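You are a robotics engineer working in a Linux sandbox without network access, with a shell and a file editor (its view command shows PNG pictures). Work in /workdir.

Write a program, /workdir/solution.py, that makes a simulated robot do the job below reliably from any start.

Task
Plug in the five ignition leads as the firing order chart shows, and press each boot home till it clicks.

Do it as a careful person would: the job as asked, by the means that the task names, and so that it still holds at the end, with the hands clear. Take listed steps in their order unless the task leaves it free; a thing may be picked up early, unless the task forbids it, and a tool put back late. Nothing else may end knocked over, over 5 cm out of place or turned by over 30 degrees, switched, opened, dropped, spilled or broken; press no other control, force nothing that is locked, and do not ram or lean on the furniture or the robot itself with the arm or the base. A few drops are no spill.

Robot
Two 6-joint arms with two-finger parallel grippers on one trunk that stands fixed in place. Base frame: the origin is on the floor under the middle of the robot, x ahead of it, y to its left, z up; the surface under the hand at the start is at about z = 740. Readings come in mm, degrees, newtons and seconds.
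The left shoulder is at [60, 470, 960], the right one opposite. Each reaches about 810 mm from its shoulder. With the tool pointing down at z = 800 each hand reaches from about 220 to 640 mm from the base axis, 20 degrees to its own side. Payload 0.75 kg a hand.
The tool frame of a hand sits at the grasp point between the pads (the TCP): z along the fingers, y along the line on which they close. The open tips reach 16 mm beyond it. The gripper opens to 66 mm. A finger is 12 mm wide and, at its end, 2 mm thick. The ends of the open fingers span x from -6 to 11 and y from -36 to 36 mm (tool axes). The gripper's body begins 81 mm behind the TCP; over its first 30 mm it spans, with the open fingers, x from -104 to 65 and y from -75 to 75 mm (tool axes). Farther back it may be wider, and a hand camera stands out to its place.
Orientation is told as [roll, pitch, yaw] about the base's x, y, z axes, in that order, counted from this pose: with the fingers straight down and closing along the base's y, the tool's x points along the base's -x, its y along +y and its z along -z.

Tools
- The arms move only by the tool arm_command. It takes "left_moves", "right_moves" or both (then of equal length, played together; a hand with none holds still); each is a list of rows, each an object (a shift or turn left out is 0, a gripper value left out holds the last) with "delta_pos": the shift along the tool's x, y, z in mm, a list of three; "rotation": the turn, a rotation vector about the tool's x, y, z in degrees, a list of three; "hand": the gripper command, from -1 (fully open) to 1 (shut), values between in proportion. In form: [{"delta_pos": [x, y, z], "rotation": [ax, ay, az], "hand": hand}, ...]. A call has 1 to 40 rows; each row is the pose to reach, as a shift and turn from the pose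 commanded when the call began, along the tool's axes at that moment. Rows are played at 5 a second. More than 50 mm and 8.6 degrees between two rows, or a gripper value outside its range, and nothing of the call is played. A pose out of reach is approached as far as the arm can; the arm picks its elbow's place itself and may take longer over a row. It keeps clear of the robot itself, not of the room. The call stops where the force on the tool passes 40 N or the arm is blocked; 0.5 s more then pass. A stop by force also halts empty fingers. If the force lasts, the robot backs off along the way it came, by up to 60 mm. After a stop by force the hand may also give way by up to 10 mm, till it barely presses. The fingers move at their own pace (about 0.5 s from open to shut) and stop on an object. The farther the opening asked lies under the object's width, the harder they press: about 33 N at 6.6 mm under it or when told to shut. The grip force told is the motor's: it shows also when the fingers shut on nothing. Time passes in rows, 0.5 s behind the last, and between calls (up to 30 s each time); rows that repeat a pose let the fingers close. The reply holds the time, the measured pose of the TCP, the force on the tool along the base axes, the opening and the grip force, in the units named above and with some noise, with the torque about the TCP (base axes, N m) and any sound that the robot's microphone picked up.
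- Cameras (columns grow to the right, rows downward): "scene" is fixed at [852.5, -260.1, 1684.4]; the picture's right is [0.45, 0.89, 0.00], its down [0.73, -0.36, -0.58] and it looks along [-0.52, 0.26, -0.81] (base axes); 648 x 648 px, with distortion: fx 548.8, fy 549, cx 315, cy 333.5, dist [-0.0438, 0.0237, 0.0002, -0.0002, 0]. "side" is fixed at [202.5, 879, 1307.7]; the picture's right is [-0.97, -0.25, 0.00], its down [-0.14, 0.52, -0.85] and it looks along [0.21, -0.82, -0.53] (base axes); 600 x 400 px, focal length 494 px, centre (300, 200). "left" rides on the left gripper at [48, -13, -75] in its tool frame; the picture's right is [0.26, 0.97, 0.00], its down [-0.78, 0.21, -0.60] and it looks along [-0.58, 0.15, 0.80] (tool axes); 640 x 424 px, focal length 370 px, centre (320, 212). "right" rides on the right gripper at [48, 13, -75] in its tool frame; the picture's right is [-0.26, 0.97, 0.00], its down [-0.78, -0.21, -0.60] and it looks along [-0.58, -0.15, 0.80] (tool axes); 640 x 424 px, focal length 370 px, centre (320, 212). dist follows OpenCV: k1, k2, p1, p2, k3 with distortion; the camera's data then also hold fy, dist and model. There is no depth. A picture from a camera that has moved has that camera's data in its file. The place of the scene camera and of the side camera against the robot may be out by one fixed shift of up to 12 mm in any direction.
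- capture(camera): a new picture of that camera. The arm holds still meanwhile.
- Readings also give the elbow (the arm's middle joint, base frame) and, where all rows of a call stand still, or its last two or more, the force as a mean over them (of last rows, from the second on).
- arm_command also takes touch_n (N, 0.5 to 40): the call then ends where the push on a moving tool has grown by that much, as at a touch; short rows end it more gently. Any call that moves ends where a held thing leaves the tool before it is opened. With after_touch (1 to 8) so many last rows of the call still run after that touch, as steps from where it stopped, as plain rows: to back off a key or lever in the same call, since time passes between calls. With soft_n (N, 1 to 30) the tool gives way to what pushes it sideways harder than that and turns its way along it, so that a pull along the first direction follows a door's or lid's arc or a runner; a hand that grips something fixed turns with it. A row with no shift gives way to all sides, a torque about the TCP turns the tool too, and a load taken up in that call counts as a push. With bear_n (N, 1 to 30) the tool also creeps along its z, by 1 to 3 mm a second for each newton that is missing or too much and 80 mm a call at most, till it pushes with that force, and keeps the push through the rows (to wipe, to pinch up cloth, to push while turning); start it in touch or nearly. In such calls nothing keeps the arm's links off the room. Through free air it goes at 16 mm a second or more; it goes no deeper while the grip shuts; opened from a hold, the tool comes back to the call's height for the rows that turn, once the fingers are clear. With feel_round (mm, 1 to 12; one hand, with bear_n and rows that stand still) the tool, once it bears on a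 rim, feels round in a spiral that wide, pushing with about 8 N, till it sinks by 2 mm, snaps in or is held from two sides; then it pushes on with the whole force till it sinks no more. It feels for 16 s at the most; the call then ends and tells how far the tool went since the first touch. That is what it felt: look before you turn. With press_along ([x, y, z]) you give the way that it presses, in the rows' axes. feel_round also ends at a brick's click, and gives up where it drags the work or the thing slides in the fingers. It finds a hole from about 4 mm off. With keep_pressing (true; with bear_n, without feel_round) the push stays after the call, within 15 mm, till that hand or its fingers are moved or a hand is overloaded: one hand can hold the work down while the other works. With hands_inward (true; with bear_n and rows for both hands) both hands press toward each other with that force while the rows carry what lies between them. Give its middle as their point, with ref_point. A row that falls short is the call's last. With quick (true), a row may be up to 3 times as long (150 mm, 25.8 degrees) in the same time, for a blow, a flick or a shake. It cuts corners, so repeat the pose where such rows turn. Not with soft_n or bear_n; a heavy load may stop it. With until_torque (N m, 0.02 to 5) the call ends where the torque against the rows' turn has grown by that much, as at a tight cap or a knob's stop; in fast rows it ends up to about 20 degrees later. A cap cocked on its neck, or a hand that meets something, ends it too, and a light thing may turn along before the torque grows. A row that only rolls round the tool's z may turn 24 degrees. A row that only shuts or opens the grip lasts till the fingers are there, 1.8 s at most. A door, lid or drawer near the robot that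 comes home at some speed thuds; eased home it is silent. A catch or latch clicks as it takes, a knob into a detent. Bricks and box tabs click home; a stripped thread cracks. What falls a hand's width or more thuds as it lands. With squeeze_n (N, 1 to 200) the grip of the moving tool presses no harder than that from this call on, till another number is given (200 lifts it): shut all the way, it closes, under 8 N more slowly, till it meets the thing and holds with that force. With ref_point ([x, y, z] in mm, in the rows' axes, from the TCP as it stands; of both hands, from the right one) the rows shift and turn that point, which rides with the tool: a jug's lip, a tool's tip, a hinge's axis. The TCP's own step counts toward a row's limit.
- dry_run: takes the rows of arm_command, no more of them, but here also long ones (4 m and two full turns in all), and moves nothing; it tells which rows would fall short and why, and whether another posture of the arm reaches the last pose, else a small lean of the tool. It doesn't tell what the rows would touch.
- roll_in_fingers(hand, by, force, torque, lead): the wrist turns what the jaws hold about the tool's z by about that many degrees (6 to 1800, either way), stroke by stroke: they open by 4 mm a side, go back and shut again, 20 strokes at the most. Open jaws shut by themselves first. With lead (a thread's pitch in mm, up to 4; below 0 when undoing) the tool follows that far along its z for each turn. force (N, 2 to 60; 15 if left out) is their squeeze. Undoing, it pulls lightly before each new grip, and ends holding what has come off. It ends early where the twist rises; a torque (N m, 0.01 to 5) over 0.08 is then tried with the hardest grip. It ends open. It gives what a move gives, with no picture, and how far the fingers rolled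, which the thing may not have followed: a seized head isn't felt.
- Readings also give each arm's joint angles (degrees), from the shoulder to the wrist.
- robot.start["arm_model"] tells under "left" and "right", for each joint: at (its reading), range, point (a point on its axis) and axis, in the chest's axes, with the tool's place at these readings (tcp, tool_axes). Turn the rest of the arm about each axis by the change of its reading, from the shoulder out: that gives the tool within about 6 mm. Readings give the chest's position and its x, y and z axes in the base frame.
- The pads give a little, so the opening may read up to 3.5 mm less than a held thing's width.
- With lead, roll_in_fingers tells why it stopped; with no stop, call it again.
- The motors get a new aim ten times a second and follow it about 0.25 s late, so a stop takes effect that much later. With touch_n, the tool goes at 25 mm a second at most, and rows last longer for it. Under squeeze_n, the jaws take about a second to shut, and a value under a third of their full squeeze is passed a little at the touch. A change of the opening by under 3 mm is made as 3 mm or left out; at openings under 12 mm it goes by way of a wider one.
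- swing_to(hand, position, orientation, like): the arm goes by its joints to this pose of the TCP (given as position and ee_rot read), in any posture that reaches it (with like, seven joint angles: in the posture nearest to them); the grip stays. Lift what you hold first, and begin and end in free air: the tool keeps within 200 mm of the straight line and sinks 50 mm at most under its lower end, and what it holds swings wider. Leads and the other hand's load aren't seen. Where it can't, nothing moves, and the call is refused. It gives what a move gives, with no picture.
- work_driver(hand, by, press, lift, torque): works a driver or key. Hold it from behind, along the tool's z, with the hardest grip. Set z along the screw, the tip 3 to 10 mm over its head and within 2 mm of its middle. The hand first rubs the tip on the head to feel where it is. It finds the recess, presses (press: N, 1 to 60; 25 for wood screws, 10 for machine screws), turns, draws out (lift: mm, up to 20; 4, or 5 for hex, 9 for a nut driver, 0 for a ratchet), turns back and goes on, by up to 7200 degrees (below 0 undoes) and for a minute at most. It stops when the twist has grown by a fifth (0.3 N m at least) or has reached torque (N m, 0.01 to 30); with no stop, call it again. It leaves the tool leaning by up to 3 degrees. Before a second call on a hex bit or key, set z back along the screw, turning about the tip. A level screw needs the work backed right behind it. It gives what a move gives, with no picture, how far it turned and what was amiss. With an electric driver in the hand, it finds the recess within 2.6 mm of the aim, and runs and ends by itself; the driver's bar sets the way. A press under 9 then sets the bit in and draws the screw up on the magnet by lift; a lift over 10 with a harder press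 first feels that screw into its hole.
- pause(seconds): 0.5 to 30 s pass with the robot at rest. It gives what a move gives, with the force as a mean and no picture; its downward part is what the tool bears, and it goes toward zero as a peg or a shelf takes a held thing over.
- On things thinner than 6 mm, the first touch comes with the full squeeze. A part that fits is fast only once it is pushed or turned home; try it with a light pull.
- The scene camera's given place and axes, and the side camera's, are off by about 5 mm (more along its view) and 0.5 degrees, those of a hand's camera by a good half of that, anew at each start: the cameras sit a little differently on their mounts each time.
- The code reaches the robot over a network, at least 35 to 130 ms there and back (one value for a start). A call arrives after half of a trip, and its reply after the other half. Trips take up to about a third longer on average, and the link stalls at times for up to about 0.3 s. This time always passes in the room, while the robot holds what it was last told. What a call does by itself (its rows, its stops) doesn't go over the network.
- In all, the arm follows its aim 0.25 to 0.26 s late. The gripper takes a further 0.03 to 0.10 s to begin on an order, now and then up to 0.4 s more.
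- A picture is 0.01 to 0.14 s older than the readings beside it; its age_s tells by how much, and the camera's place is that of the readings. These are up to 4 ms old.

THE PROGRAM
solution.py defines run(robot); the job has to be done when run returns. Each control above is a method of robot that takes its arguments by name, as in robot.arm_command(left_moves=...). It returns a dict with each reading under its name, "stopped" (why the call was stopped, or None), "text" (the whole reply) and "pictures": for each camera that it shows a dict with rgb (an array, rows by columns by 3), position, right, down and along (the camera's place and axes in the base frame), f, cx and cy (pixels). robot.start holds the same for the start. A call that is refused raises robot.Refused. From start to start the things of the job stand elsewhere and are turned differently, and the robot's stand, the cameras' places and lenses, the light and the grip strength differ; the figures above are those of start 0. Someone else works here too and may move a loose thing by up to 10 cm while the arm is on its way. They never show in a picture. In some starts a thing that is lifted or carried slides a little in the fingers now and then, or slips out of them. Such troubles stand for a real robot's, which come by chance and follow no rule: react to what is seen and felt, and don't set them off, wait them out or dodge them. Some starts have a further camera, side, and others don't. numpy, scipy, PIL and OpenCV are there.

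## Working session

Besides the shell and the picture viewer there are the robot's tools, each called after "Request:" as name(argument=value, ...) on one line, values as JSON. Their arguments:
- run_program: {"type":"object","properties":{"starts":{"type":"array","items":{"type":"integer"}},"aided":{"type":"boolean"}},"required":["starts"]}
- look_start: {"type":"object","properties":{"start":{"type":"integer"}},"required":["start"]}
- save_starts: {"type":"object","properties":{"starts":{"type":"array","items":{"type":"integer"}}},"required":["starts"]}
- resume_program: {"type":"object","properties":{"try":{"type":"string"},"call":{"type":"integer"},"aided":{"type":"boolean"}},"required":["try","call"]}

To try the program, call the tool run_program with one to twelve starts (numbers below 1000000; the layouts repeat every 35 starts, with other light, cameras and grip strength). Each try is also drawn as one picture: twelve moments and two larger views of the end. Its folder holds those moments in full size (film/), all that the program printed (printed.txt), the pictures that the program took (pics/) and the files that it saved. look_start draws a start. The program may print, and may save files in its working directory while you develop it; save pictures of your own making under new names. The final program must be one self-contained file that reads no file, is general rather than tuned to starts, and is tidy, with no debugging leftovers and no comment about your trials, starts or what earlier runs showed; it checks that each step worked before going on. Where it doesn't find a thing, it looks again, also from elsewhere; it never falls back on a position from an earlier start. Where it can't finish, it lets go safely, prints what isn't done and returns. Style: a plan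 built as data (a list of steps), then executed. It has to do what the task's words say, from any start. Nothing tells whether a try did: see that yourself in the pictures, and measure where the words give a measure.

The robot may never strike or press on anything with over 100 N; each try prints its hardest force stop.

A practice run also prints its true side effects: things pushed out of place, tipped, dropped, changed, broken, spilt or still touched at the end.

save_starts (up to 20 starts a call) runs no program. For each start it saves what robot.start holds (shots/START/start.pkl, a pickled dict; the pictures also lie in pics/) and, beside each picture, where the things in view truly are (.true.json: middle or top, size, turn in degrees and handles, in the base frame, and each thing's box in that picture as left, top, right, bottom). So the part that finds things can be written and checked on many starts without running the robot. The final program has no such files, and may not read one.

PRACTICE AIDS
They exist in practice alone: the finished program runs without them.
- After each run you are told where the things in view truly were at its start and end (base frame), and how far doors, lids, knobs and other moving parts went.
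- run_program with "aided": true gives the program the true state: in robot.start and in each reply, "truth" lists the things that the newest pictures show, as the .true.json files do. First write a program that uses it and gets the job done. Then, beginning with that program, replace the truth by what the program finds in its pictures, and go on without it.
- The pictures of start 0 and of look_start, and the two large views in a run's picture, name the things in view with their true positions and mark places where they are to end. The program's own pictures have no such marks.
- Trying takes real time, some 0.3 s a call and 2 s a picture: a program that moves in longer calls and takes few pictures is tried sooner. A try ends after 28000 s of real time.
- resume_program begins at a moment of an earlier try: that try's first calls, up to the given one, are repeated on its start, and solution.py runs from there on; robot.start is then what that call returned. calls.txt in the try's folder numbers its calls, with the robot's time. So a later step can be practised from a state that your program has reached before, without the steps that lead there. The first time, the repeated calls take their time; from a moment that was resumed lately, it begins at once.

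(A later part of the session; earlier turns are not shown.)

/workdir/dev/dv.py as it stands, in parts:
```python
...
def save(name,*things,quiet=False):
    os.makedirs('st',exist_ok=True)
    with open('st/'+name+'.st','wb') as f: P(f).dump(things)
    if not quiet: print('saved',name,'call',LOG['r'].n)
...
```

```bash
cd /workdir; cat src/d_arm.py; cat dev/exp_draw.py; cat dev/exp.txt; cat dev/build.sh; cat dev/strip.py
```

```text
# ---------------------------------------------------------------------- arms

OPEN = 66.0
NO_PUSH = (np.zeros(3), np.zeros(3))  # a point and a force in the tool's frame
# One finger as seen in the tool's frame, with its pad at y = 0.
FINGER = np.array([(-5, 1, 16), (7.5, 0.7, 16), (7.5, 3, 16), (-5, 3, 16),
                   (-22, 4, -55), (29, 4, -45), (29, 19, -50), (-22, 19, -55)], float)


def fingers(width):
    return [(FINGER + Y * width / 2) * [1, side, 1] for side in (1, -1)]


def block(low, high, spacing=13):
    """Points on the faces of a box."""
    grid = np.stack(np.meshgrid(*[np.linspace(a, b, int((b - a) / spacing) + 2) for a, b in zip(low, high)],
                                indexing="ij"), -1)
    face = np.ones(grid.shape[:3], bool)
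    face[1:-1, 1:-1, 1:-1] = False
    return grid[face]


MOTOR, RAIL = Box((-104, -22, -120), (-55, 22, -84)), Box((-18, -75, -99), (18, 75, -73))
SLAB = Box((-260, -600, 770), (180, 600, 830))  # carries the arms and may overhang the table; in the base frame


@lru_cache(None)
def hand_points(width, side):
    """Points on a hand in its tool frame: fingers, rail, camera, bracket and motor."""
    rings = [finger[:4] * (1 - t) + finger[4:] * t for finger in fingers(width) for t in np.linspace(0, 1.35, 13)]
    return np.concatenate(rings + [(ring + np.roll(ring, 1, 0)) / 2 for ring in rings] + [
        block(*RAIL, 9), block((18, -13 * side - 12, -95), (65, -13 * side + 12, -72)), block(*MOTOR),
        block((-32, -32, -200), (32, 32, -99), 25)])


def hold_for(angle, bite):
    """A boot's frame in the tool's, held at this angle to the fingers and this far in from their corner."""
    along, out = turn(Y * angle) @ Z, turn(Y * angle) @ -X
    return pose(np.c_[-Y, -out, along], (FINGER[0] @ out - bite) * out + 19.5 * along)


def bite_of(hold):
    return -apply(inverse(hold), FINGER[0])[1]


def squared_hold(hold):
    """The same hold, with the boot's frame rolled to lie square to the fingers."""
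    return boot_pose(hold[:3, 3], hold[:3, 2], np.cross(hold[:3, 2], -Y))


class Linkage:
    """An arm's six joints, as the robot describes them."""

    USED = [0, 1, 3, 4, 5, 6]
    MASSES = np.array([0, 0.8, 0.32, 0.41, 0.12, 0.62])  # kg
    GIVE = np.array([0.4, 0.15, 0.17, 0.65, 0.47, 1.0])  # degrees per N m
    FRICTION = np.array([0.29, 0.1, 0.45, 0.13, 0.13, 0.3])  # degrees

    def __init__(self, model, chest):
        self.at, self.range = np.array(model["at"])[self.USED], np.array(model["range"])[self.USED]
        self.points = apply(chest, np.array(model["point"])[self.USED])
        self.axes = unit(np.array(model["axis"])[self.USED]) @ chest[:3, :3].T
        self.home = chest @ pose(squared_up(np.array(model["tool_axes"]).T), model["tcp"])

    def chain(self, q):
        """The tool's pose and each joint's point and axis."""
        T, points, axes = np.eye(4), np.empty((6, 3)), np.empty((6, 3))
        for k, R in enumerate(turn(self.axes * (q - self.at)[:, None])):
            points[k], axes[k] = apply(T, self.points[k]), T[:3, :3] @ self.axes[k]
            T = T @ pose(R, self.points[k] - R @ self.points[k])
        return T @ self.home, points, axes

    def tool(self, q):
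        return self.chain(q)[0]

    def solve(self, goal, q):
        """The joint angles near q that come nearest to the goal, and whether they reach it."""
        for _ in range(30):
            T, points, axes = self.chain(q)
            miss = np.r_[3 * turn_of(goal[:3, :3] @ T[:3, :3].T), goal[:3, 3] - T[:3, 3]]
            if np.abs(miss).max() < 0.02:
                return q, True
            J = np.vstack([3 * axes.T, np.radians(np.cross(axes, T[:3, 3] - points).T)])
            step = np.linalg.solve(J.T @ J + 0.003 * np.eye(6), J.T @ miss)
            q = q + step / max(1, np.abs(step).max() / 15)
        return q, False

    def ease(self, q):
        """Degrees to spare before a joint limit, the stretched elbow or the straight wrist."""
        return min((q - self.range[:, 0]).min() - 2, (self.range[:, 1] - q).min() - 2, q[2] - 24, q[4] - 9)

    def lead(self, q, way, push):
        """How far the soft joints' commands must lead to bear the arm, move it this way and push so."""
        T, points, axes = self.chain(q)
        middles = np.array([points[0], 0.3 * points[1] + 0.7 * points[2], *(points[2:5] + points[3:]) / 2,
                            apply(T, [-12, 0, -100])])

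        def torques(places, forces):
            return np.einsum("jkd,jd->jk", np.cross(places - points[:, None], forces), axes) / 1000

        weight = np.triu(torques(middles, np.outer(self.MASSES, 9.81 * Z))).sum(1)
        pushing = torques(apply(T, push[0])[None], T[:3, :3] @ push[1])[:, 0]
        friction = self.FRICTION + [0, 0.09 * abs(weight[1] + pushing[1]), 0, 0, 0, 0]
        return self.GIVE * (weight + pushing) + way * friction


class Arm:
    """An arm that learns from its views of the engine where its tool truly is."""

    # How far off the joint readings, the camera's mount and the base may be.
    DOUBT = np.array([1.5, 0.6, 0.8, 3, 2, 3] + [0.25] * 3 + [3] * 3 + [0.15, 0.15, 0.5] + [16] * 3)

    def __init__(self, robot, name, base):
        start = robot.start
        self.robot, self.name, self.side, self.base = robot, name, 1 if name == "left" else -1, base
        self.links = Linkage(start["arm_model"][name], pose(np.array(start["chest axes"]).T, start["chest position"]))
        self.errors, self.sightings, self.tan = np.zeros(18), [], None
        self.opening, self.boot, self.hold, self.other = OPEN, None, None, None
        self.way_out, self.heard = None, ""
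        self.trim = np.zeros((2, 6))
        self.read(start)
        self.command, self.in_step = self.told, False
        self.mount = inverse(self.told) @ given_pose(start["pictures"][name])

    # What the readings tell

    def read(self, reply):
        axes = Rotation.from_euler("xyz", reply[self.name + "_ee_rot"], degrees=True).as_matrix() @ DOWN
        self.told = pose(axes, reply[self.name + "_position"])
        self.q = self.links.solve(self.told, np.array(reply[self.name + "_joint angles"])[Linkage.USED])[0]
        self.width = reply[self.name + "_grip_width"]
        self.force = np.array(reply.get(self.name + "_mean force", reply[self.name + "_force"]))

    def call(self, control, **arguments):
        """Use one of the robot's controls and note whether both hands still hold what they held."""
        arms, trouble, stopped = (self, self.other), None, None
        try:
            reply = getattr(self.robot, control)(**arguments)
            self.heard += str(reply.get("heard") or "")
            for arm in arms:
                arm.read(reply)
            stopped = reply["stopped"]
            if stopped or any("out of reach" in key for key in reply):
                trouble = f"the {self.name} arm was stopped: {stopped or 'out of reach'}"
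        except self.robot.Refused as refusal:
            trouble = f"the {self.name} arm refused: {refusal}"
        for arm in arms:
            if stopped or trouble and (arm is self or arm.name + "_moves" in arguments):
                arm.command, arm.in_step = arm.command_for(arm.q), False
        for arm in arms:
            if arm.boot and arm.width < 2:
                arm.boot, trouble = None, f"the boot slipped out of the {arm.name} hand"
        if trouble:
            raise Trouble(trouble)

    def true_tool(self, q, errors=None):
        errors = self.errors if errors is None else errors
        return nudge(errors[12:]) @ self.base @ self.links.tool(q + errors[:6])

    @property
    def slab(self):
        return Box(*apply(nudge(self.errors[12:]) @ self.base, SLAB))

    def true_mount(self, errors=None):
        return self.mount @ nudge((self.errors if errors is None else errors)[6:12])

    @property
    def tool(self):
        return self.true_tool(self.q)

    def joints_for(self, goal, q=None):
        """The joint readings at which the tool truly is at the goal, and whether it gets there."""
        goal = inverse(nudge(self.errors[12:]) @ self.base) @ goal
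        q, reached = self.links.solve(goal, (self.q if q is None else q) + self.errors[:6])
        return q - self.errors[:6], reached

    def follow(self, poses, q):
        """The least ease and the joint angles along straight moves through the poses; -1 if the arm cannot follow."""
        path = [] if q is None else [q]
        for T, in sweep([[T] for T in poses], 40, 10):
            q, reached = self.joints_for(T, q) if path else (None, False)
            if not reached:
                return -1, []
            path.append(q)
        return min(self.links.ease(q) for q in path), path

    def posture(self, goal):
        """The joint angles at a goal that is come to with the fingers down, or None."""
        shoulder = apply(self.base, self.links.points[1])
        out = (goal[:3, 3] - shoulder) * [1, 1, 0]
        start = pose(leaning(heading_of(out), 0), shoulder + 380 * unit(out))
        q = self.joints_for(start, np.array([-self.side * heading_of(out), 10, 85, 0, 85, 0]))[0]
        for T, in sweep([[start], [goal]], 150, 15):
            q, reached = self.joints_for(T, q)
        return q if reached and self.links.ease(q) > 0 else None

    def points(self, q, width=None):
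        """Points on the hand and the links."""
        T, joints, _ = self.links.chain(q + self.errors[:6])
        ends = joints[[1, 2, 4]]
        spines = [a + np.linspace(0, 1.1, 10)[:, None] * (b - a) for a, b in zip(ends, ends[1:])]
        links = [(spine[:, None] + circle(np.zeros(3), unit(spine[1] - spine[0]), 42, 50)[0]).reshape(-1, 3)
                 for spine in spines]
        hand = apply(T, hand_points(2 * round((self.width if width is None else width) / 2), self.side))
        return apply(nudge(self.errors[12:]) @ self.base, np.concatenate([hand] + links))

    # Looking

    def measure_mount(self):
        """Note where the camera is said to sit on the tool; the arm must be at rest."""
        self.mount = inverse(self.told) @ given_pose(self.robot.capture(camera=self.name)["pictures"][self.name])

    def look(self):
        picture = self.robot.capture(camera=self.name)["pictures"][self.name]
        self.q = self.links.solve(given_pose(picture) @ inverse(self.mount), self.q)[0]
        view = View(picture, self.tool @ self.true_mount(), self.tan)
        for finger in fingers(self.width):
            view.cover(apply(self.tool, finger), 5 if len(self.sightings) > 3 else 14)
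        return view

    def learn(self, fit):
        """Refine the arm's errors by one more sighting of the engine."""
        spread = np.linalg.inv(fit.information / 4 + 1e-4 * np.eye(6)) + np.diag([0.04] * 3 + [0.2] * 3) ** 2
        self.sightings.append((self.q, fit.pose, np.linalg.cholesky(np.linalg.inv(spread)).T))

        def misses(errors):
            mount = self.true_mount(errors)
            return np.concatenate([weight @ gap(camera, self.true_tool(q, errors) @ mount)
                                   for q, camera, weight in self.sightings])

        for _ in range(3):
            miss, J = slopes(misses, self.errors)
            weight = np.repeat(1 / (1 + (miss.reshape(-1, 6) ** 2).sum(1) / 40), 6)
            self.errors = self.errors - np.linalg.solve(J.T @ (weight[:, None] * J) + np.diag(self.DOUBT ** -2),
                                                        J.T @ (weight * miss) + self.errors / self.DOUBT ** 2)

    def aimed(self, axes, target, distance, pixel_rise=14):
        """The tool pose with these axes whose camera sees the target clear of the fingers."""
        mount = self.true_mount()
        way = axes @ mount[:3, :3] @ turn(X * pixel_rise) @ Z
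        return pose(axes, np.asarray(target) - way * distance - axes @ mount[:3, 3])

    # Moving

    def slab_gap(self, command, opening):
        """What a commanded pose has to spare before the robot finds it too near its own slab."""
        hand = apply(command, hand_points(2 * round(opening / 2), self.side))
        return min(SLAB.distance(hand).min() - 4, SLAB.distance(apply(command, -123 * Z)) - 82)

    def rows(self, commands):
        return [{"rotation": step[:3].tolist(), "delta_pos": step[3:].tolist(), "hand": 1 - 2 * self.opening / OPEN}
                for step in (gap(self.command, T) for T in commands)]

    def command_for(self, q, way=0, push=NO_PUSH):
        """What to command so that the joints, moving this way (-1 to 1 each), come to q."""
        trim = self.trim[0] * (1 - way) / 2 + self.trim[1] * (1 + way) / 2
        return self.links.tool(q + self.links.lead(q, way, push) + trim)

    def bold_command(self, q, way):
        """The command that makes up for as much of the friction as the slab allows."""
        commands = (self.command_for(q, share * way) for share in (1, 0.7, 0.4))
        return next((T for T in commands if self.slab_gap(T, self.opening) > 0), self.command_for(q))

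    def commands_along(self, path):
        """The commands that lead through these joint angles and come to rest at the last."""
        if len(path) > 3:
            path[-1:] = [path[-1] + share * (path[-2] - path[-1]) for share in (0.4, 0.1, 0)]
        ways = np.clip(np.diff(path, axis=0) / 0.04, -1, 1)
        self.way, self.aim = ways[-1], path[-1]
        commands = [self.bold_command(q, way) for q, way in zip(path[1:], ways)]
        return commands + [commands[-1]] * 2 + [self.command_for(path[-1])]

    def play(self, commands):
        play([self], [[T] for T in commands])

    def move(self, goal):
        move([self], [[goal]])

    def settle(self, goal, within=0.6, point=(0, 0, 0)):
        """Move to the goal and correct what friction leaves, until this point of the tool is there."""
        for _ in range(6):
            self.move(goal)
            if norm(apply(self.tool, point) - apply(goal, point)) < within:
                break
            miss = np.clip(self.aim - self.q, -0.4, 0.4)
            self.trim = np.clip(self.trim + 0.8 * miss * [self.way < -0.5, self.way > 0.5], -0.5, 0.5)

    def push(self, goal, point, force):
        """Command a pose close by, and this force at a point of the tool."""
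        q = self.joints_for(goal)[0]
        way = np.clip((self.joints_for(shifted(goal, 10 * unit(force)))[0] - q) / 0.3, -1, 1)
        self.play([self.command_for(q, way, (point, goal[:3, :3].T @ force))] * 3)

    def swing(self, q):
        """Go by the joints; afterwards the commanded pose is known exactly."""
        self.command, self.in_step = self.command_for(q), True
        angles = Rotation.from_matrix(self.command[:3, :3] @ DOWN).as_euler("xyz", degrees=True)
        self.call("swing_to", hand=self.name, position=self.command[:3, 3].tolist(), orientation=angles.tolist(),
                  like=np.insert(q, 2, 0).tolist())

    def grip(self, opening):
        self.opening, self.boot = opening, None
        self.play([self.command] * 5)

    def rest(self, seconds=0.5):
        self.call("pause", seconds=seconds)


def play(arms, commands):
    """Play poses that are given in the robot's own terms, one for each arm at a time."""
    commands = list(sweep([[arm.command for arm in arms], *commands], 49, 8.4))
    for first in range(0, len(commands), 40):
        moves = {}
        for arm, batch in zip(arms, zip(*commands[first:first + 40])):
            moves[arm.name + "_moves"], arm.command = arm.rows(batch), batch[-1]
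        arms[0].call("arm_command", **moves)


def move(arms, stations):
    """Move the tools along straight lines through the stations and let them stand at the last."""
    steps = [np.array([arm.q for arm in arms])]
    for poses in sweep([[arm.tool for arm in arms], *stations], 33, 6):
        qs = np.array([arm.joints_for(T, q)[0] for arm, T, q in zip(arms, poses, steps[-1])])
        # A nearly straight wrist has to turn far for a small step, and takes more rows for that.
        steps.extend(np.linspace(steps[-1], qs, 2 + int(np.abs(qs - steps[-1]).max() / 10))[1:])
    play(arms, zip(*(arm.commands_along(list(path)) for arm, path in zip(arms, zip(*steps)))))
import sys; sys.path.insert(0,'/workdir/dev')
from dv import *
def chart_truth(robot,tag):
    for cam in ('scene','side','left','right'):
        try: t=robot.capture(camera=cam).get('truth') or []
        except Exception: continue
        c=[x for x in t if 'chart' in x['name']]
        if c: print('TRUTH',tag,cam,c[0]['centre'],{k:v for k,v in c[0].items() if 'turn' in k or 'yaw' in k}); return
    print('TRUTH',tag,None)
def run(robot):
    t=robot.start['time']; table=eval(open('/workdir/dev/exp.txt').read())
    run_,call=min(table['at'],key=lambda a:abs(rec.load('/workdir/runs/'+a[0])[a[1]][2]['time']-t))[:2]
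    robot=instrument(robot,call); job,=load(f'/workdir/runs/{run_}/st/s{call}.st',robot)
    draw=Job.draw_out
    def draw_out(self,arm):
        try: draw(self,arm)
        except Trouble as e:
            print('TROUBLE',e); self.clear_hands()
        if arm.boot: self.let_go(arm)
        self.survey(arm,self.chart_corner(arm)[:2]+[60,-60*arm.side]); chart_truth(robot,'after')
        raise Cap
    Job.draw_out=draw_out
    steps=job.plan([]); step=next(s for s in steps if s.action.__name__=='fetch')
    try: execute([step])
    except Cap: pass
{'at':[('068_start122',222),('068_start198',427),('068_start157',421),('068_start192',378),('064_start122',229)]}
cd /workdir; cat src/*.py > dev/sol.py
"""Build the final program: src without the development notes."""
import ast,glob,re
s=''.join(open(f).read().rstrip('\n')+'\n\n\n' for f in sorted(glob.glob('/workdir/src/[a-y]*.py')))
lines=s.split('\n'); kill=set()
for n in ast.walk(ast.parse(s)):
    if isinstance(n,ast.Expr) and isinstance(n.value,ast.Call) and getattr(n.value.func,'id','')=='note' or \
       isinstance(n,ast.Assign) and getattr(n.targets[0],'attr','')=='parts':
        kill|=set(range(n.lineno-1,n.end_lineno))
s=re.sub(r'\n{4,}','\n\n\n','\n'.join(l for k,l in enumerate(lines) if k not in kill)).rstrip('\n')+'\n'
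compile(s,'x','exec'); open('/workdir/dev/final.py','w').write(s); print(len(s.split('\n')),'lines; longest',max(map(len,s.split('\n'))))
```

```bash
cd /workdir; sed -n 280,556p src/f_job.py
```

```text
            rate(end._replace(arm=arm), view, ANY_WAY, 0.8 if end.arm is arm else 0.4)
        if rated[0][1] is None:
            raise Trouble(f"no {colour} boot lies within reach")
        return rated[0][1:]

    def fetch(self, lead, ends):
        """Pick up a lead of this kind; one that only the wrong hand can take is laid down elsewhere first."""
        self.lead, colour = lead, lead.boots[0].colour
        for _ in range(4):
            end, sighting = self.choose_boot(ends)
            pinched = colour == "red" and self.pinched_boot(ends, end, sighting)
            if pinched and not self.failures_at(sighting.middle):
                # Free leads go first, as drawing this one out might sweep them off the table.
                self.failed.append(sighting.middle)
                continue
            end, sighting = pinched or (end, sighting)
            try:
                self.pick(end, sighting.pose)
                if pinched:
                    self.draw_out(end.arm)
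                else:
                    end.arm.move(end.arm.way_out)
            except Trouble:
                self.failed.append(sighting.middle)
                raise
            if any(end.arm is right.arm and end.boot is right.boot for right in ends):
                self.ends[end.arm] = next(right for right in ends if right.arm is end.arm)
                return
            self.let_go(end.arm)
        raise Trouble("the lead does not come to lie handy")

    def pick(self, end, frame):
        """Close the hand round a boot that lies here."""
        arm, boot, grasp = end.arm, end.boot, Grasp(end.angle, 0, BITE, 34)
        self.park(arm.other)
        for height, within in ((75, 60), (28, 20), (0, 0)):
            grasp = next(self.grasps(end, frame, grasp._replace(bite=BITE)), None)
            if grasp is None:
                raise Trouble("there is no room to take the boot")
            arm.opening = 34 if height == 75 else grasp.opening
            if height == 75 or norm(gap(arm.tool, grasp.tool(frame))[:3]) > 20:
                self.go(arm, [grasp.tool(frame, 75)])
            arm.way_out = grasp.tool(frame, 75)
            if height < 75:
                arm.settle(grasp.tool(frame, height), 1.5 if height or grasp.bite > 5 else 0.7)
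            if height:
                view = arm.look()
                seen = self.spot_again(view, boot, frame, within)
                if seen.score < 0.3:
                    raise Trouble("the boot is no longer where it was")
                frame = boot_pose(seen.pose[:3, 3], seen.pose[:3, 2])
            if height == 75:
                opening = np.clip(2 * free_flanks(view, boot, frame) - 7, 2 * boot.radius + 5.5, 34)
                grasp = Grasp(end.angle, 0, BITE, opening)
        note("grasp", grasp)
        self.close(end, grasp.hold)

    # Freeing a lead from under the chart

    def chart_corner(self, arm):
        return apply(self.chart, CHART_HALF * arm.side * Y)

    def board_edge(self, arm):
        """Points just before the lower edge of the chart's board, where it stands out beside the engine."""
        points = np.array([apply(self.chart, (CHART_HALF - inward) * arm.side * Y) - ahead * X
                           for inward in range(0, 110, 2) for ahead in (2, 5, 8)])
        return points[(points[:, 1] < PLATE.low[1]) | (points[:, 1] > PLATE.high[1])]

    def cable_at_board(self, arm, sighting):
        """Whether a cable near this boot runs in under the chart's board, where it would carry the chart along."""
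        if self.chart is None or (norm(self.board_edge(arm) - apply(sighting.pose, -190 * Z)) > 110).all():
            return False
        if self.chart_touched:
            self.find_chart()
        if len(self.tugs) > 1 and norm(self.chart_corner(arm) - self.tugs[0]) < 8:
            return False  # the chart has not followed the lead
        view, points = self.survey(arm, self.chart_corner(arm)[:2] - [30, 0]) or sighting.view, self.board_edge(arm)
        pixels = view.project(points)
        seen = view.shows(pixels) & ~hidden(points, view.eye, ENGINE.solids + self.solids)
        note("pinch", seen.sum(), view.sample(pixels, view.colours["red"]) @ seen)
        return view.sample(pixels, view.colours["red"]) @ seen > 2

    def pinched_boot(self, ends, end, sighting):
        """This lead's outer boot if it is pinched; drawn by the inner one, it would hook round the board's corner."""
        arm, place, other = end.arm, sighting.middle, next(other for other in ends if other.boot is not end.boot)
        if not self.cable_at_board(arm, sighting):
            return None
        above = self.survey(arm, place[:2] + [0, 40 * arm.side]) or sighting.view
        boots = [(other._replace(arm=arm), seen) for view in (sighting.view, above)
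                 for seen in self.spot(view, other.boot, LYING, place, 75) if norm(seen.middle - place) < 68]
        above.cover(block(*HEAD, 400))
        above.cover(apply(self.chart, block((0, -CHART_HALF, 0), (0, CHART_HALF, 120), 40)), 8)
        note("outer", shows_whole(above, place), [(s.middle, s.score, shows_whole(above, s.middle)) for _, s in boots])
        if shows_whole(above, place):
            return None
        return max([(end, sighting)] + [choice for choice in boots if not shows_whole(above, choice[1].middle)],
                   key=lambda choice: arm.side * choice[1].middle[1] + 20 * choice[1].score)

    def hold_chart(self, arm):
        """Press on the chart's top edge with the side of the fingers; tells whether the arm gets there."""
        shoulder, point, arm.opening = apply(arm.base, arm.links.points[1]), np.array([12, 0, 2]), 6
        for inward, lean in product((100, 70, 45, 25, 15, 9), (75, 78, 82, 90)):
            place = apply(self.chart, [1.5, arm.side * (CHART_HALF - inward), CHART_HEIGHT])
            axes = leaning(heading_of(place - shoulder), lean)
            tool = pose(axes, place - axes @ point)
            starts = [shifted(tool, [-back, 0, 50]) for back in (60, 100, 140)]
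            if arm.posture(tool) is not None and self.try_to_go(arm, starts) is not None:
                break
        else:
            return False
        arm.way_out = arm.tool
        move([arm], [[shifted(tool, Z * up)] for up in (25, 4)])
        for force in (3, 10, *range(20, 60, 6)):
            arm.push(tool, point, force * (0.2 * arm.side * Y - Z))
            note("chart held", inward, lean, arm.tool[:3, 3] - tool[:3, 3], arm.force)
            if arm.tool[2, 3] < tool[2, 3] - 8:
                raise Trouble(f"the {arm.name} hand has missed the chart's edge")
            if arm.force[2] > 21:
                break
        return True

    def draw_out(self, arm):
        """Draw the held lead out sideways from under the chart's board, while the other hand holds the chart."""
        corner, self.chart_touched = self.chart_corner(arm), True
        ways = ([shifted(arm.tool, 15 * (X + Z))]
                + [pose(leaning(-arm.side * heading, lean), corner + [-0.5 * out, arm.side * out, 15 + up])
                   for out in (170, 420)]
                for lean, up in ((-35, 10), (-25, 25), (-10, 38), (5, 45)) for heading in (70, 40))
        way = next((way for way in ways if arm.follow([arm.tool, *way], arm.q)[0] > 3), None)
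        try:
            if way is None or not self.hold_chart(arm.other):
                if len(self.tugs) < 2:  # a cable that merely touches the board is clear of it after a short tug
                    self.tugs.append(corner)
                    arm.move(shifted(arm.tool, [-20, 0, 3]))
                raise Trouble("the lead lies against the chart, and the chart cannot be held")
            move([arm], [[T] for T in way[:2]])
            for T, in sweep([[T] for T in way[1:]], 12, 10):
                arm.push(T, np.zeros(3), unit(T[:3, 3] - corner))
                note("drawn", arm.tool[:3, 3], T[:3, 3] - arm.tool[:3, 3], arm.force, arm.other.tool[:3, 3], arm.other.force)
                if norm(T[:3, 3] - corner) > 320 and norm(gap(arm.tool, T)[3:]) < 10:
                    break
            else:
                raise Trouble("the lead does not come out from under the chart")
            self.lift(arm)
        except Trouble:
            arm.move(arm.tool)
            arm.way_out = shifted(arm.tool, 70 * Z)
            arm.grip(RELEASE)
            raise
        self.clear_hands()

    def close(self, end, hold):
        arm, opening = end.arm, end.arm.opening
        arm.grip(0)
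        note("width", arm.width)
        if not 2 * end.boot.radius - 4.5 < arm.width < 2 * end.boot.radius + 1.5:
            arm.grip(opening)
            raise Trouble(f"the {arm.name} hand did not close on the boot alone")
        arm.boot, arm.hold, self.ends[arm], self.joins = end.boot, hold, end, 0

    def measure_hold(self, arm):
        """See how the boot sits in the fingers; gives the picture, or None if the boot is not made out."""
        view, boot, frame = arm.look(), arm.boot, arm.tool @ arm.hold
        guesses = np.array([frame @ nudge([pivot, 0, 0, 0, bite, slide]) for pivot in range(-40, 41, 8)
                            for bite in range(-9, 10, 3) for slide in range(-18, 19, 3)])
        scores = likeness(view, boot, guesses[:, :3, 3], guesses[:, :3, 2])
        doubt = [5, 2, 1, 1, 2.5, 4]
        fits = [fit_boot(view, boot, guess, doubt) for guess in [frame, *guesses[np.argsort(-scores)[:5]]]]
        best = fit_boot(view, boot, max(fits, key=lambda fit: fit.count).pose, doubt, 1)
        note("hold", arm.name, gap(frame, best.pose), round(best.share, 2), [round(f.count) for f in fits], arm.width)
        if best.share < 0.33 or arm.width < 2 * boot.radius - 5.5:
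            return None
        arm.hold = squared_hold(inverse(arm.tool) @ best.pose)
        return view

    def lay_down(self, arm):
        """Lower the held boot beside the engine, or as near the table as its cable allows."""
        anchor = arm.other.tool[:3, 3] if arm.other.boot else self.anchor
        if anchor is None:
            self.lift(arm)
            lean, heading = min(angle_between(arm.hold[:3, 2], Z) - 90, 0), 10 * arm.side
            over = self.try_to_go(arm, (pose(leaning(heading, 15), [x, 335 * arm.side - 65, 380]) for x in (-50, -10)))
            goals = [pose(leaning(heading, lean * share), [*over[:2, 3], 28]) for share in (0.7, 0) if over is not None]
        else:
            goals = [pose(leaning(-arm.side * heading, 15), [self.meeting(arm)[0], anchor[1] + arm.side * out, up])
                     for up in (45, 90, 140, 190) for out in (170, 120, 220) for heading in (30, 60)]
        self.try_to_go(arm, goals, tries=20)

    def let_go(self, arm):
        """Lay the held boot down; the hand opens even if it is stopped on its way."""
        self.empty.clear()
        try:
            self.lay_down(arm)
        finally:
            note("let go", arm.tool[:3, 3])
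            arm.way_out = arm.tool @ nudge([0, 0, 0, 0, 0, -50])
            arm.grip(OPEN - 16)
        self.clear_hands()

    # Taking the other end

    @staticmethod
    def meeting(holder):
        """Where the second hand takes a boot that hangs from this one."""
        return np.array([-120, holder.base[1, 3] + 20 * holder.side, 135])

    def lift(self, arm):
        """Raise the held lead till it hangs free."""
        if arm.tool[2, 3] < 300:
            self.try_to_go(arm, (shifted(arm.tool, Z * up) for up in (290, 220, 150)), tries=1)
            heading, place = facing(arm.tool), [*arm.tool[:2, 3], 380]
            self.try_to_go(arm, (pose(leaning(heading, lean), place) for lean in (15, 30, 45)))

    def shake(self, arm):
        """Tip the hand every way, so that a boot that is caught on it drops free."""
        start = shifted(arm.tool, 50 * Z)
        for tip in (-50 * Y, 65 * X, -65 * X, 50 * Y):
            self.try_to_go(arm, (start @ pose(turn(share * tip), 0) for share in (1, 0.7, 0.4)), tries=1)

    def present(self, arm, lean):
        """Hold the lead up so that its other boot hangs about at the meeting place."""
        lean += max(angle_between(arm.hold[:3, 2], Z) - 60, 0)
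        self.go(arm, (pose(leaning(heading, lean + more), self.meeting(arm) - turn(Z * heading) @ HANG[arm.boot])
                      for more in (0, 10, 20) for heading in -arm.side * np.array([55, 70, 85])))
        arm.rest(1)

    def hanging_cable(self, holder, boot, frame):
        return cable_between((holder.boot, holder.tool @ holder.hold), (boot, frame), self.lead.length)

    def sight_hanging(self, arm, boot, place, views, enough):
        """Look at a hanging boot from side after side, till two sightings agree or one scores enough."""
        cable, seen = self.hanging_cable(arm.other, boot, standing(place)), []
        for heading, lean, distance, within in views:
            goals = [arm.aimed(leaning(-arm.side * heading, lean + more), place, distance, 10) for more in (0, 10, -10)]
            goals = [T for T in goals if cKDTree(cable).query(apply(T, hand_points(66, arm.side)))[0].min() > 45]
            if self.try_to_go(arm, goals, [cable], tries=40) is not None:
                found = [s for s in self.spot(arm.look(), boot, HANGING, place, within) if s.middle[2] > 35]
                note("hang", [(round(f.score, 2), f.middle, f.pose[:3, 2]) for f in found])
                pairs = [pair for pair in product(seen, found) if agree(*pair)]
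                if pairs:
                    return list(max(pairs, key=lambda pair: pair[0].score + pair[1].score))
                seen = sorted(seen + found, key=lambda sighting: -sighting.score)
                if seen and seen[0].score > enough:
                    break
        return seen[:1]

    def sides_to_take(self, end, frame, cable, held):
        """Rate the ways to take a boot that hangs by this cable from a hand with the pose held; the best come first."""
        arm, first = end.arm, max(end.angle, 53)
        room, holding, rated = self.room([arm, arm.other]), arm.other.posture(held), []
        for roll in range(0, 360, 10) if holding is not None else ():
            rolled = frame @ nudge([0, 0, roll, 0, 0, 0])
            for angle in range(first, 62 if end.boot is LONG else 72, 7):
                grasp = Grasp(angle, 0, BITE + 1.5, 50)
                # The gripper's body would push a cable aside that bows toward it.
                rubs = sum(least_distance([MOTOR, RAIL], apply(inverse(grasp.tool(rolled, back)), cable)) < 5
                           for back in range(-10, 71, 5))
                before, tool = grasp.tool(rolled, 70), grasp.tool(rolled)
                ease, path = arm.follow([before, tool], arm.posture(before)) if rubs < 6 else (-1, [])
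                if ease > 0:
                    fixed, arches, holder, _, apart, _ = np.min([room.margins([path[k], holding]) for k in (0, -1)], 0)
                    behind = (tool - held)[:3, 3] @ turn(Z * facing(tool)) @ X  # how far the holder stands behind
                    spare = min(ease / 25, min(fixed, holder, apart) / 25 + 0.6, 1)
                    flaws = (0.13 * rubs + (angle - first) / (25 if end.boot is LONG else 60)
                             + 0.5 * ramp(behind, 30, 130) + 0.5 * ramp(-arches, 0, 35)
                             + abs(facing(tool) + 75 * arm.side) / 400)
                    rated += [Side(spare - flaws, rolled, grasp)] * int(spare > 0)
                if not rubs:
                    break
        rated.sort(key=lambda side: -side.rating)
        note("sides", round(facing(held)), [(round(o[0], 2), round(heading_of(-o[1][:3, 1])), o[2].angle) for o in rated[:3]])
        return rated

    def bring_round(self, end):
        """Have the other hand shift and turn the lead till its hanging boot is handy; gives sightings and sides."""
        arm, holder, meeting = end.arm, end.arm.other, self.meeting(end.arm.other)
        sightings = self.sight_hanging(arm, end.boot, meeting, WIDE_VIEWS, 0.45)
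```

```bash
cd /workdir; cat runs/072_start198/printed.txt | tail -30; echo ----; tail -40 runs/072_start198/log.txt; echo; diff <(cat src_063/f_job.py) src/f_job.py
```

```text
----
v6@444 survey right 14 []
route ['left'] 1 0 36.26
v7@446 survey left 40 []
route ['right'] 1 0 45.93
v8@448 survey right 14 []
route ['right'] 1 0 36.64
route ['left'] 1 0 119.33
v9@451 survey left 40 []
route ['left'] 1 0 110.44
route ['right'] 1 0 66.17
v10@454 pinch 114 11.78
route ['right'] 1 0 35.72
v11@456 outer False [([ -27.44, -331.14, 10.99], 0.98, np.False_), ([ -27.15, -331.25, 10.55], 0.99, np.False_)]
route ['right'] 1 0 67.53
v12@458 refind [-1.28 0.08 -0. -0. 0.75 -0.18] [1.0]
v13@461 refind [-0.35 -0. -0. 0.2 -0.16 -0.22] [0.9]
grasp Grasp(angle=np.int64(49), roll=0, bite=7.5, opening=34.0)
width 17.4
route ['left'] 1 0 152.48
chart held 25 75 [ 1.28 0.25 -0. ] [ 12.45 -11. 4.27]
chart held 25 75 [ 1.03 0.75 -0.25] [ 10.98 -10.4 9.21]
chart held 25 75 [ 0.06 1.78 -0.62] [ 8.4 -8.84 15.05]
chart held 25 75 [ 0.53 2.25 -0.62] [-4.65 -0.96 17.01]
chart held 25 75 [ 0.74 3.47 -0.53] [-2.25 -1.81 21.36]
drawn [ 83.91 -511.01 31.09] [0.22 0.61 0.21] [10.12 2.5 -6.03] [322.05 70.37 276.94] [-0.14 -3.91 22.59]
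drawn [ 79.79 -518.94 31.7 ] [-0.88 -1.87 -0.4 ] [ 9.61 3.14 -5.83] [322.06 70.39 276.92] [-0.72 -2.95 22.11]
drawn [ 75.24 -525.74 30.67] [-1.53 -5.49 0.63] [10.19 4.21 -5.9 ] [322.16 70.49 276.92] [-0.88 -3.13 22.37]
drawn [ 71.8 -531.35 30.26] [ -3.3 -10.3 1.04] [11.05 5.42 -5.65] [322.16 70.49 276.92] [-0.97 -3.1 22.55]
drawn [ 68.61 -534.62 31.51] [ -5.32 -17.44 -0.21] [11.81 8.88 -5.55] [322.06 70.39 276.92] [-1.54 -2.46 22.77]
drawn [ 66.51 -537.93 31.74] [ -8.43 -24.55 -0.44] [12.92 11.4 -5.36] [322.06 70.39 277.02] [-1.59 -2.69 22.61]
drawn [ 62.99 -541.43 31.67] [-10.12 -31.47 -0.37] [14.23 13.93 -5.22] [322.17 70.51 277.12] [-1.91 -2.87 23.2 ]
drawn [ 62.1 -545.59 32.6 ] [-14.44 -37.73 -1.3 ] [15.61 16.82 -5.45] [321.87 69.99 277.13] [-1.77 -2.98 22.67]
drawn [ 60. -549.83 33.41] [-17.54 -43.9 -2.11] [16.19 18.44 -5.19] [321.18 68.98 277.34] [-1.63 -3.22 22.47]
drawn [ 59.91 -552.9 34.05] [-22.66 -51.25 -2.75] [17.36 21.45 -4.66] [320.69 68.17 277.15] [-1.01 -3.9 22.82]
  [484 arm_command] {'stopped': 'stopped in row 3 (right hand): the arm was blocked; the commanded pose is now the measured one'}
TROUBLE the right arm was stopped: stopped in row 3 (right hand): the arm was blocked; the commanded pose is now the measured one
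route ['left'] 1 0 153.21
route ['right'] 1 0 108.09
route ['right'] 1 0 89.15
v14@494 TRUTH after scene [661.0, -115.0, 873.0] {'yaw': -90.0}

37a38,44
> def shows_whole(view, place):
>     """Whether nothing hides any of the red lead that lies at this place."""
>     patches = ndimage.label(ndimage.binary_dilation(view.colours["red"] > 0.5, iterations=4))[0]
>     column, row = np.clip(view.project(place).astype(int), 0, np.array(patches.shape[::-1]) - 1)
>     return view.shows(np.argwhere(patches == patches[row, column])[:, ::-1]).all()
> 
> 
61c68
<         self.chart, self.chart_touched, self.tugs, self.freed = None, False, [], []
---
>         self.chart, self.chart_touched, self.tugs = None, False, []
281c288
<         for _ in range(3):
---
>         for _ in range(4):
283,285c290,295
<             pinched = colour == "red" and self.may_be_pinched(end.arm, sighting.pose)
<             if pinched:
<                 end, sighting = self.outer_boot(ends, end, sighting)
---
>             pinched = colour == "red" and self.pinched_boot(ends, end, sighting)
>             if pinched and not self.failures_at(sighting.middle):
>                 # Free leads go first, as drawing this one out might sweep them off the table.
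>                 self.failed.append(sighting.middle)
>                 continue
>             end, sighting = pinched or (end, sighting)
338,340c348,350
<     def may_be_pinched(self, arm, frame):
<         """Whether this boot's cable runs in under the chart's board, where it would carry the chart along."""
<         if self.chart is None or arm in self.freed or (norm(self.board_edge(arm) - apply(frame, -190 * Z)) > 110).all():
---
>     def cable_at_board(self, arm, sighting):
>         """Whether a cable near this boot runs in under the chart's board, where it would carry the chart along."""
>         if self.chart is None or (norm(self.board_edge(arm) - apply(sighting.pose, -190 * Z)) > 110).all():
346,348c356
<         view, points = self.survey(arm, self.chart_corner(arm)[:2] - [30, 0]), self.board_edge(arm)
<         if view is None:
<             return False
---
>         view, points = self.survey(arm, self.chart_corner(arm)[:2] - [30, 0]) or sighting.view, self.board_edge(arm)
354,355c362,363
<     def outer_boot(self, ends, end, sighting):
<         """The outer one of this lead's boots; drawn by the inner one, the cable would hook round the board's corner."""
---
>     def pinched_boot(self, ends, end, sighting):
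>         """This lead's outer boot if it is pinched; drawn by the inner one, it would hook round the board's corner."""
357,361c365,376
<         views = [view for view in (sighting.view, self.survey(arm, place[:2] + [0, 40 * arm.side])) if view]
<         found = [(other._replace(arm=arm), seen)
<                  for view in views for seen in self.spot(view, other.boot, LYING, place, 75)]
<         note("outer", [(s.middle, s.score) for _, s in found])
<         return max([(end, sighting)] + found, key=lambda choice: arm.side * choice[1].middle[1] + 20 * choice[1].score)
---
>         if not self.cable_at_board(arm, sighting):
>             return None
>         above = self.survey(arm, place[:2] + [0, 40 * arm.side]) or sighting.view
>         boots = [(other._replace(arm=arm), seen) for view in (sighting.view, above)
>                  for seen in self.spot(view, other.boot, LYING, place, 75) if norm(seen.middle - place) < 68]
>         above.cover(block(*HEAD, 400))
>         above.cover(apply(self.chart, block((0, -CHART_HALF, 0), (0, CHART_HALF, 120), 40)), 8)
>         note("outer", shows_whole(above, place), [(s.middle, s.score, shows_whole(above, s.middle)) for _, s in boots])
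>         if shows_whole(above, place):
>             return None
>         return max([(end, sighting)] + [choice for choice in boots if not shows_whole(above, choice[1].middle)],
>                    key=lambda choice: arm.side * choice[1].middle[1] + 20 * choice[1].score)
377c392
<         for force in (3, 10, 20, 30):
---
>         for force in (3, 10, *range(20, 60, 6)):
381a397,398
>             if arm.force[2] > 21:
>                 break
388c405
<                 + [pose(leaning(-arm.side * heading, lean), corner + [-0.28 * out, arm.side * out, 15 + up])
---
>                 + [pose(leaning(-arm.side * heading, lean), corner + [-0.5 * out, arm.side * out, 15 + up])
399,400c416,417
<             for T, in sweep([[T] for T in way[1:]], 16, 10):
<                 arm.move(T)
---
>             for T, in sweep([[T] for T in way[1:]], 12, 10):
>                 arm.push(T, np.zeros(3), unit(T[:3, 3] - corner))
406d422
<             self.freed.append(arm)
```

```bash
cd /workdir; ls runs/072_start198 runs/072_start198/film runs/072_start198/pics | head -80
```

```text
runs/072_start198:
V.pk
calls.txt
film
film.png
log.txt
pics
printed.txt
rec.pk
solution.py
st

runs/072_start198/film:
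00_796s.png
01_796s.png
02_840s.png
03_840s.png
04_840s.png
05_884s.png
06_884s.png
07_928s.png
08_928s.png
09_928s.png
10_928s.png
11_928s.png

runs/072_start198/pics:
480_left.json
480_left.png
483_right.json
483_right.png
485_right.json
485_right.png
487_right.json
487_right.png
489_right.json
489_right.png
492_left.json
492_left.png
495_right.json
495_right.png
497_left.json
497_left.png
499_right.json
499_right.png
503_left.json
503_left.png
506_right.json
506_right.png
508_right.json
508_right.png
510_right.json
510_right.png
513_right.json
513_right.png
547_right.json
547_right.png
548_scene.json
548_scene.png
```

```bash
cd /workdir; python3 -c "
from PIL import Image
a=[Image.open('runs/072_start198/pics/'+n).convert('RGB') for n in ('508_right.png','547_right.png','548_scene.png')]
W=sum(i.width for i in a);H=max(i.height for i in a)
o=Image.new('RGB',(W,H));x=0
for i in a:o.paste(i,(x,0));x+=i.width
o.save('v/a.png')"
```

```text
(no output)
```

View /workdir/v/a.png

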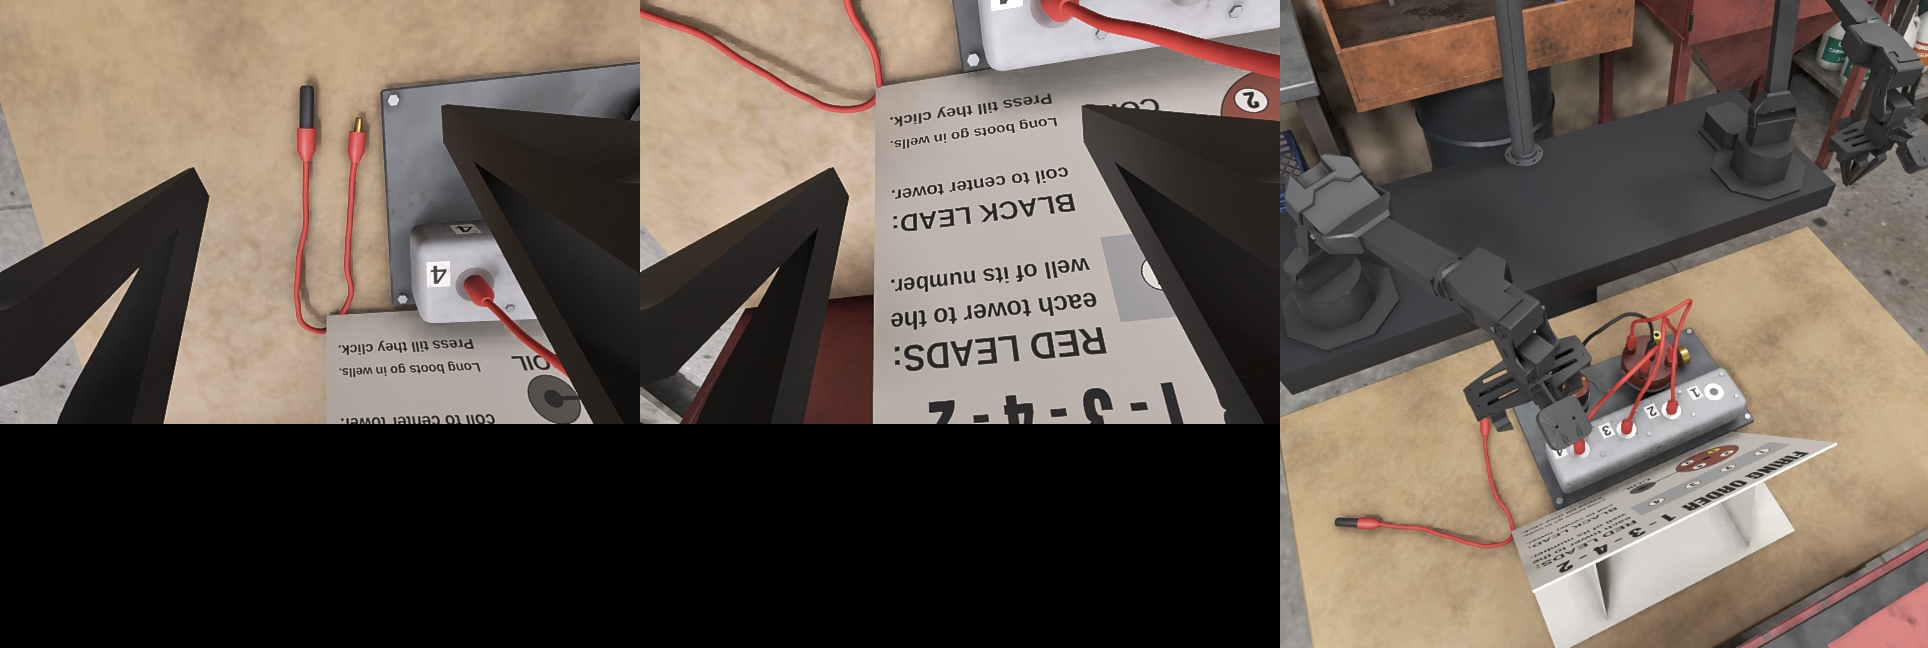

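```bash
cd /workdir; sh dev/build.sh; cp dev/devsol.py solution.py; cat solution.py; cp -r src src_073
```

```text
import sys; sys.path.insert(0,'/workdir/dev')
from dv import *
def run(robot): full(robot)
```

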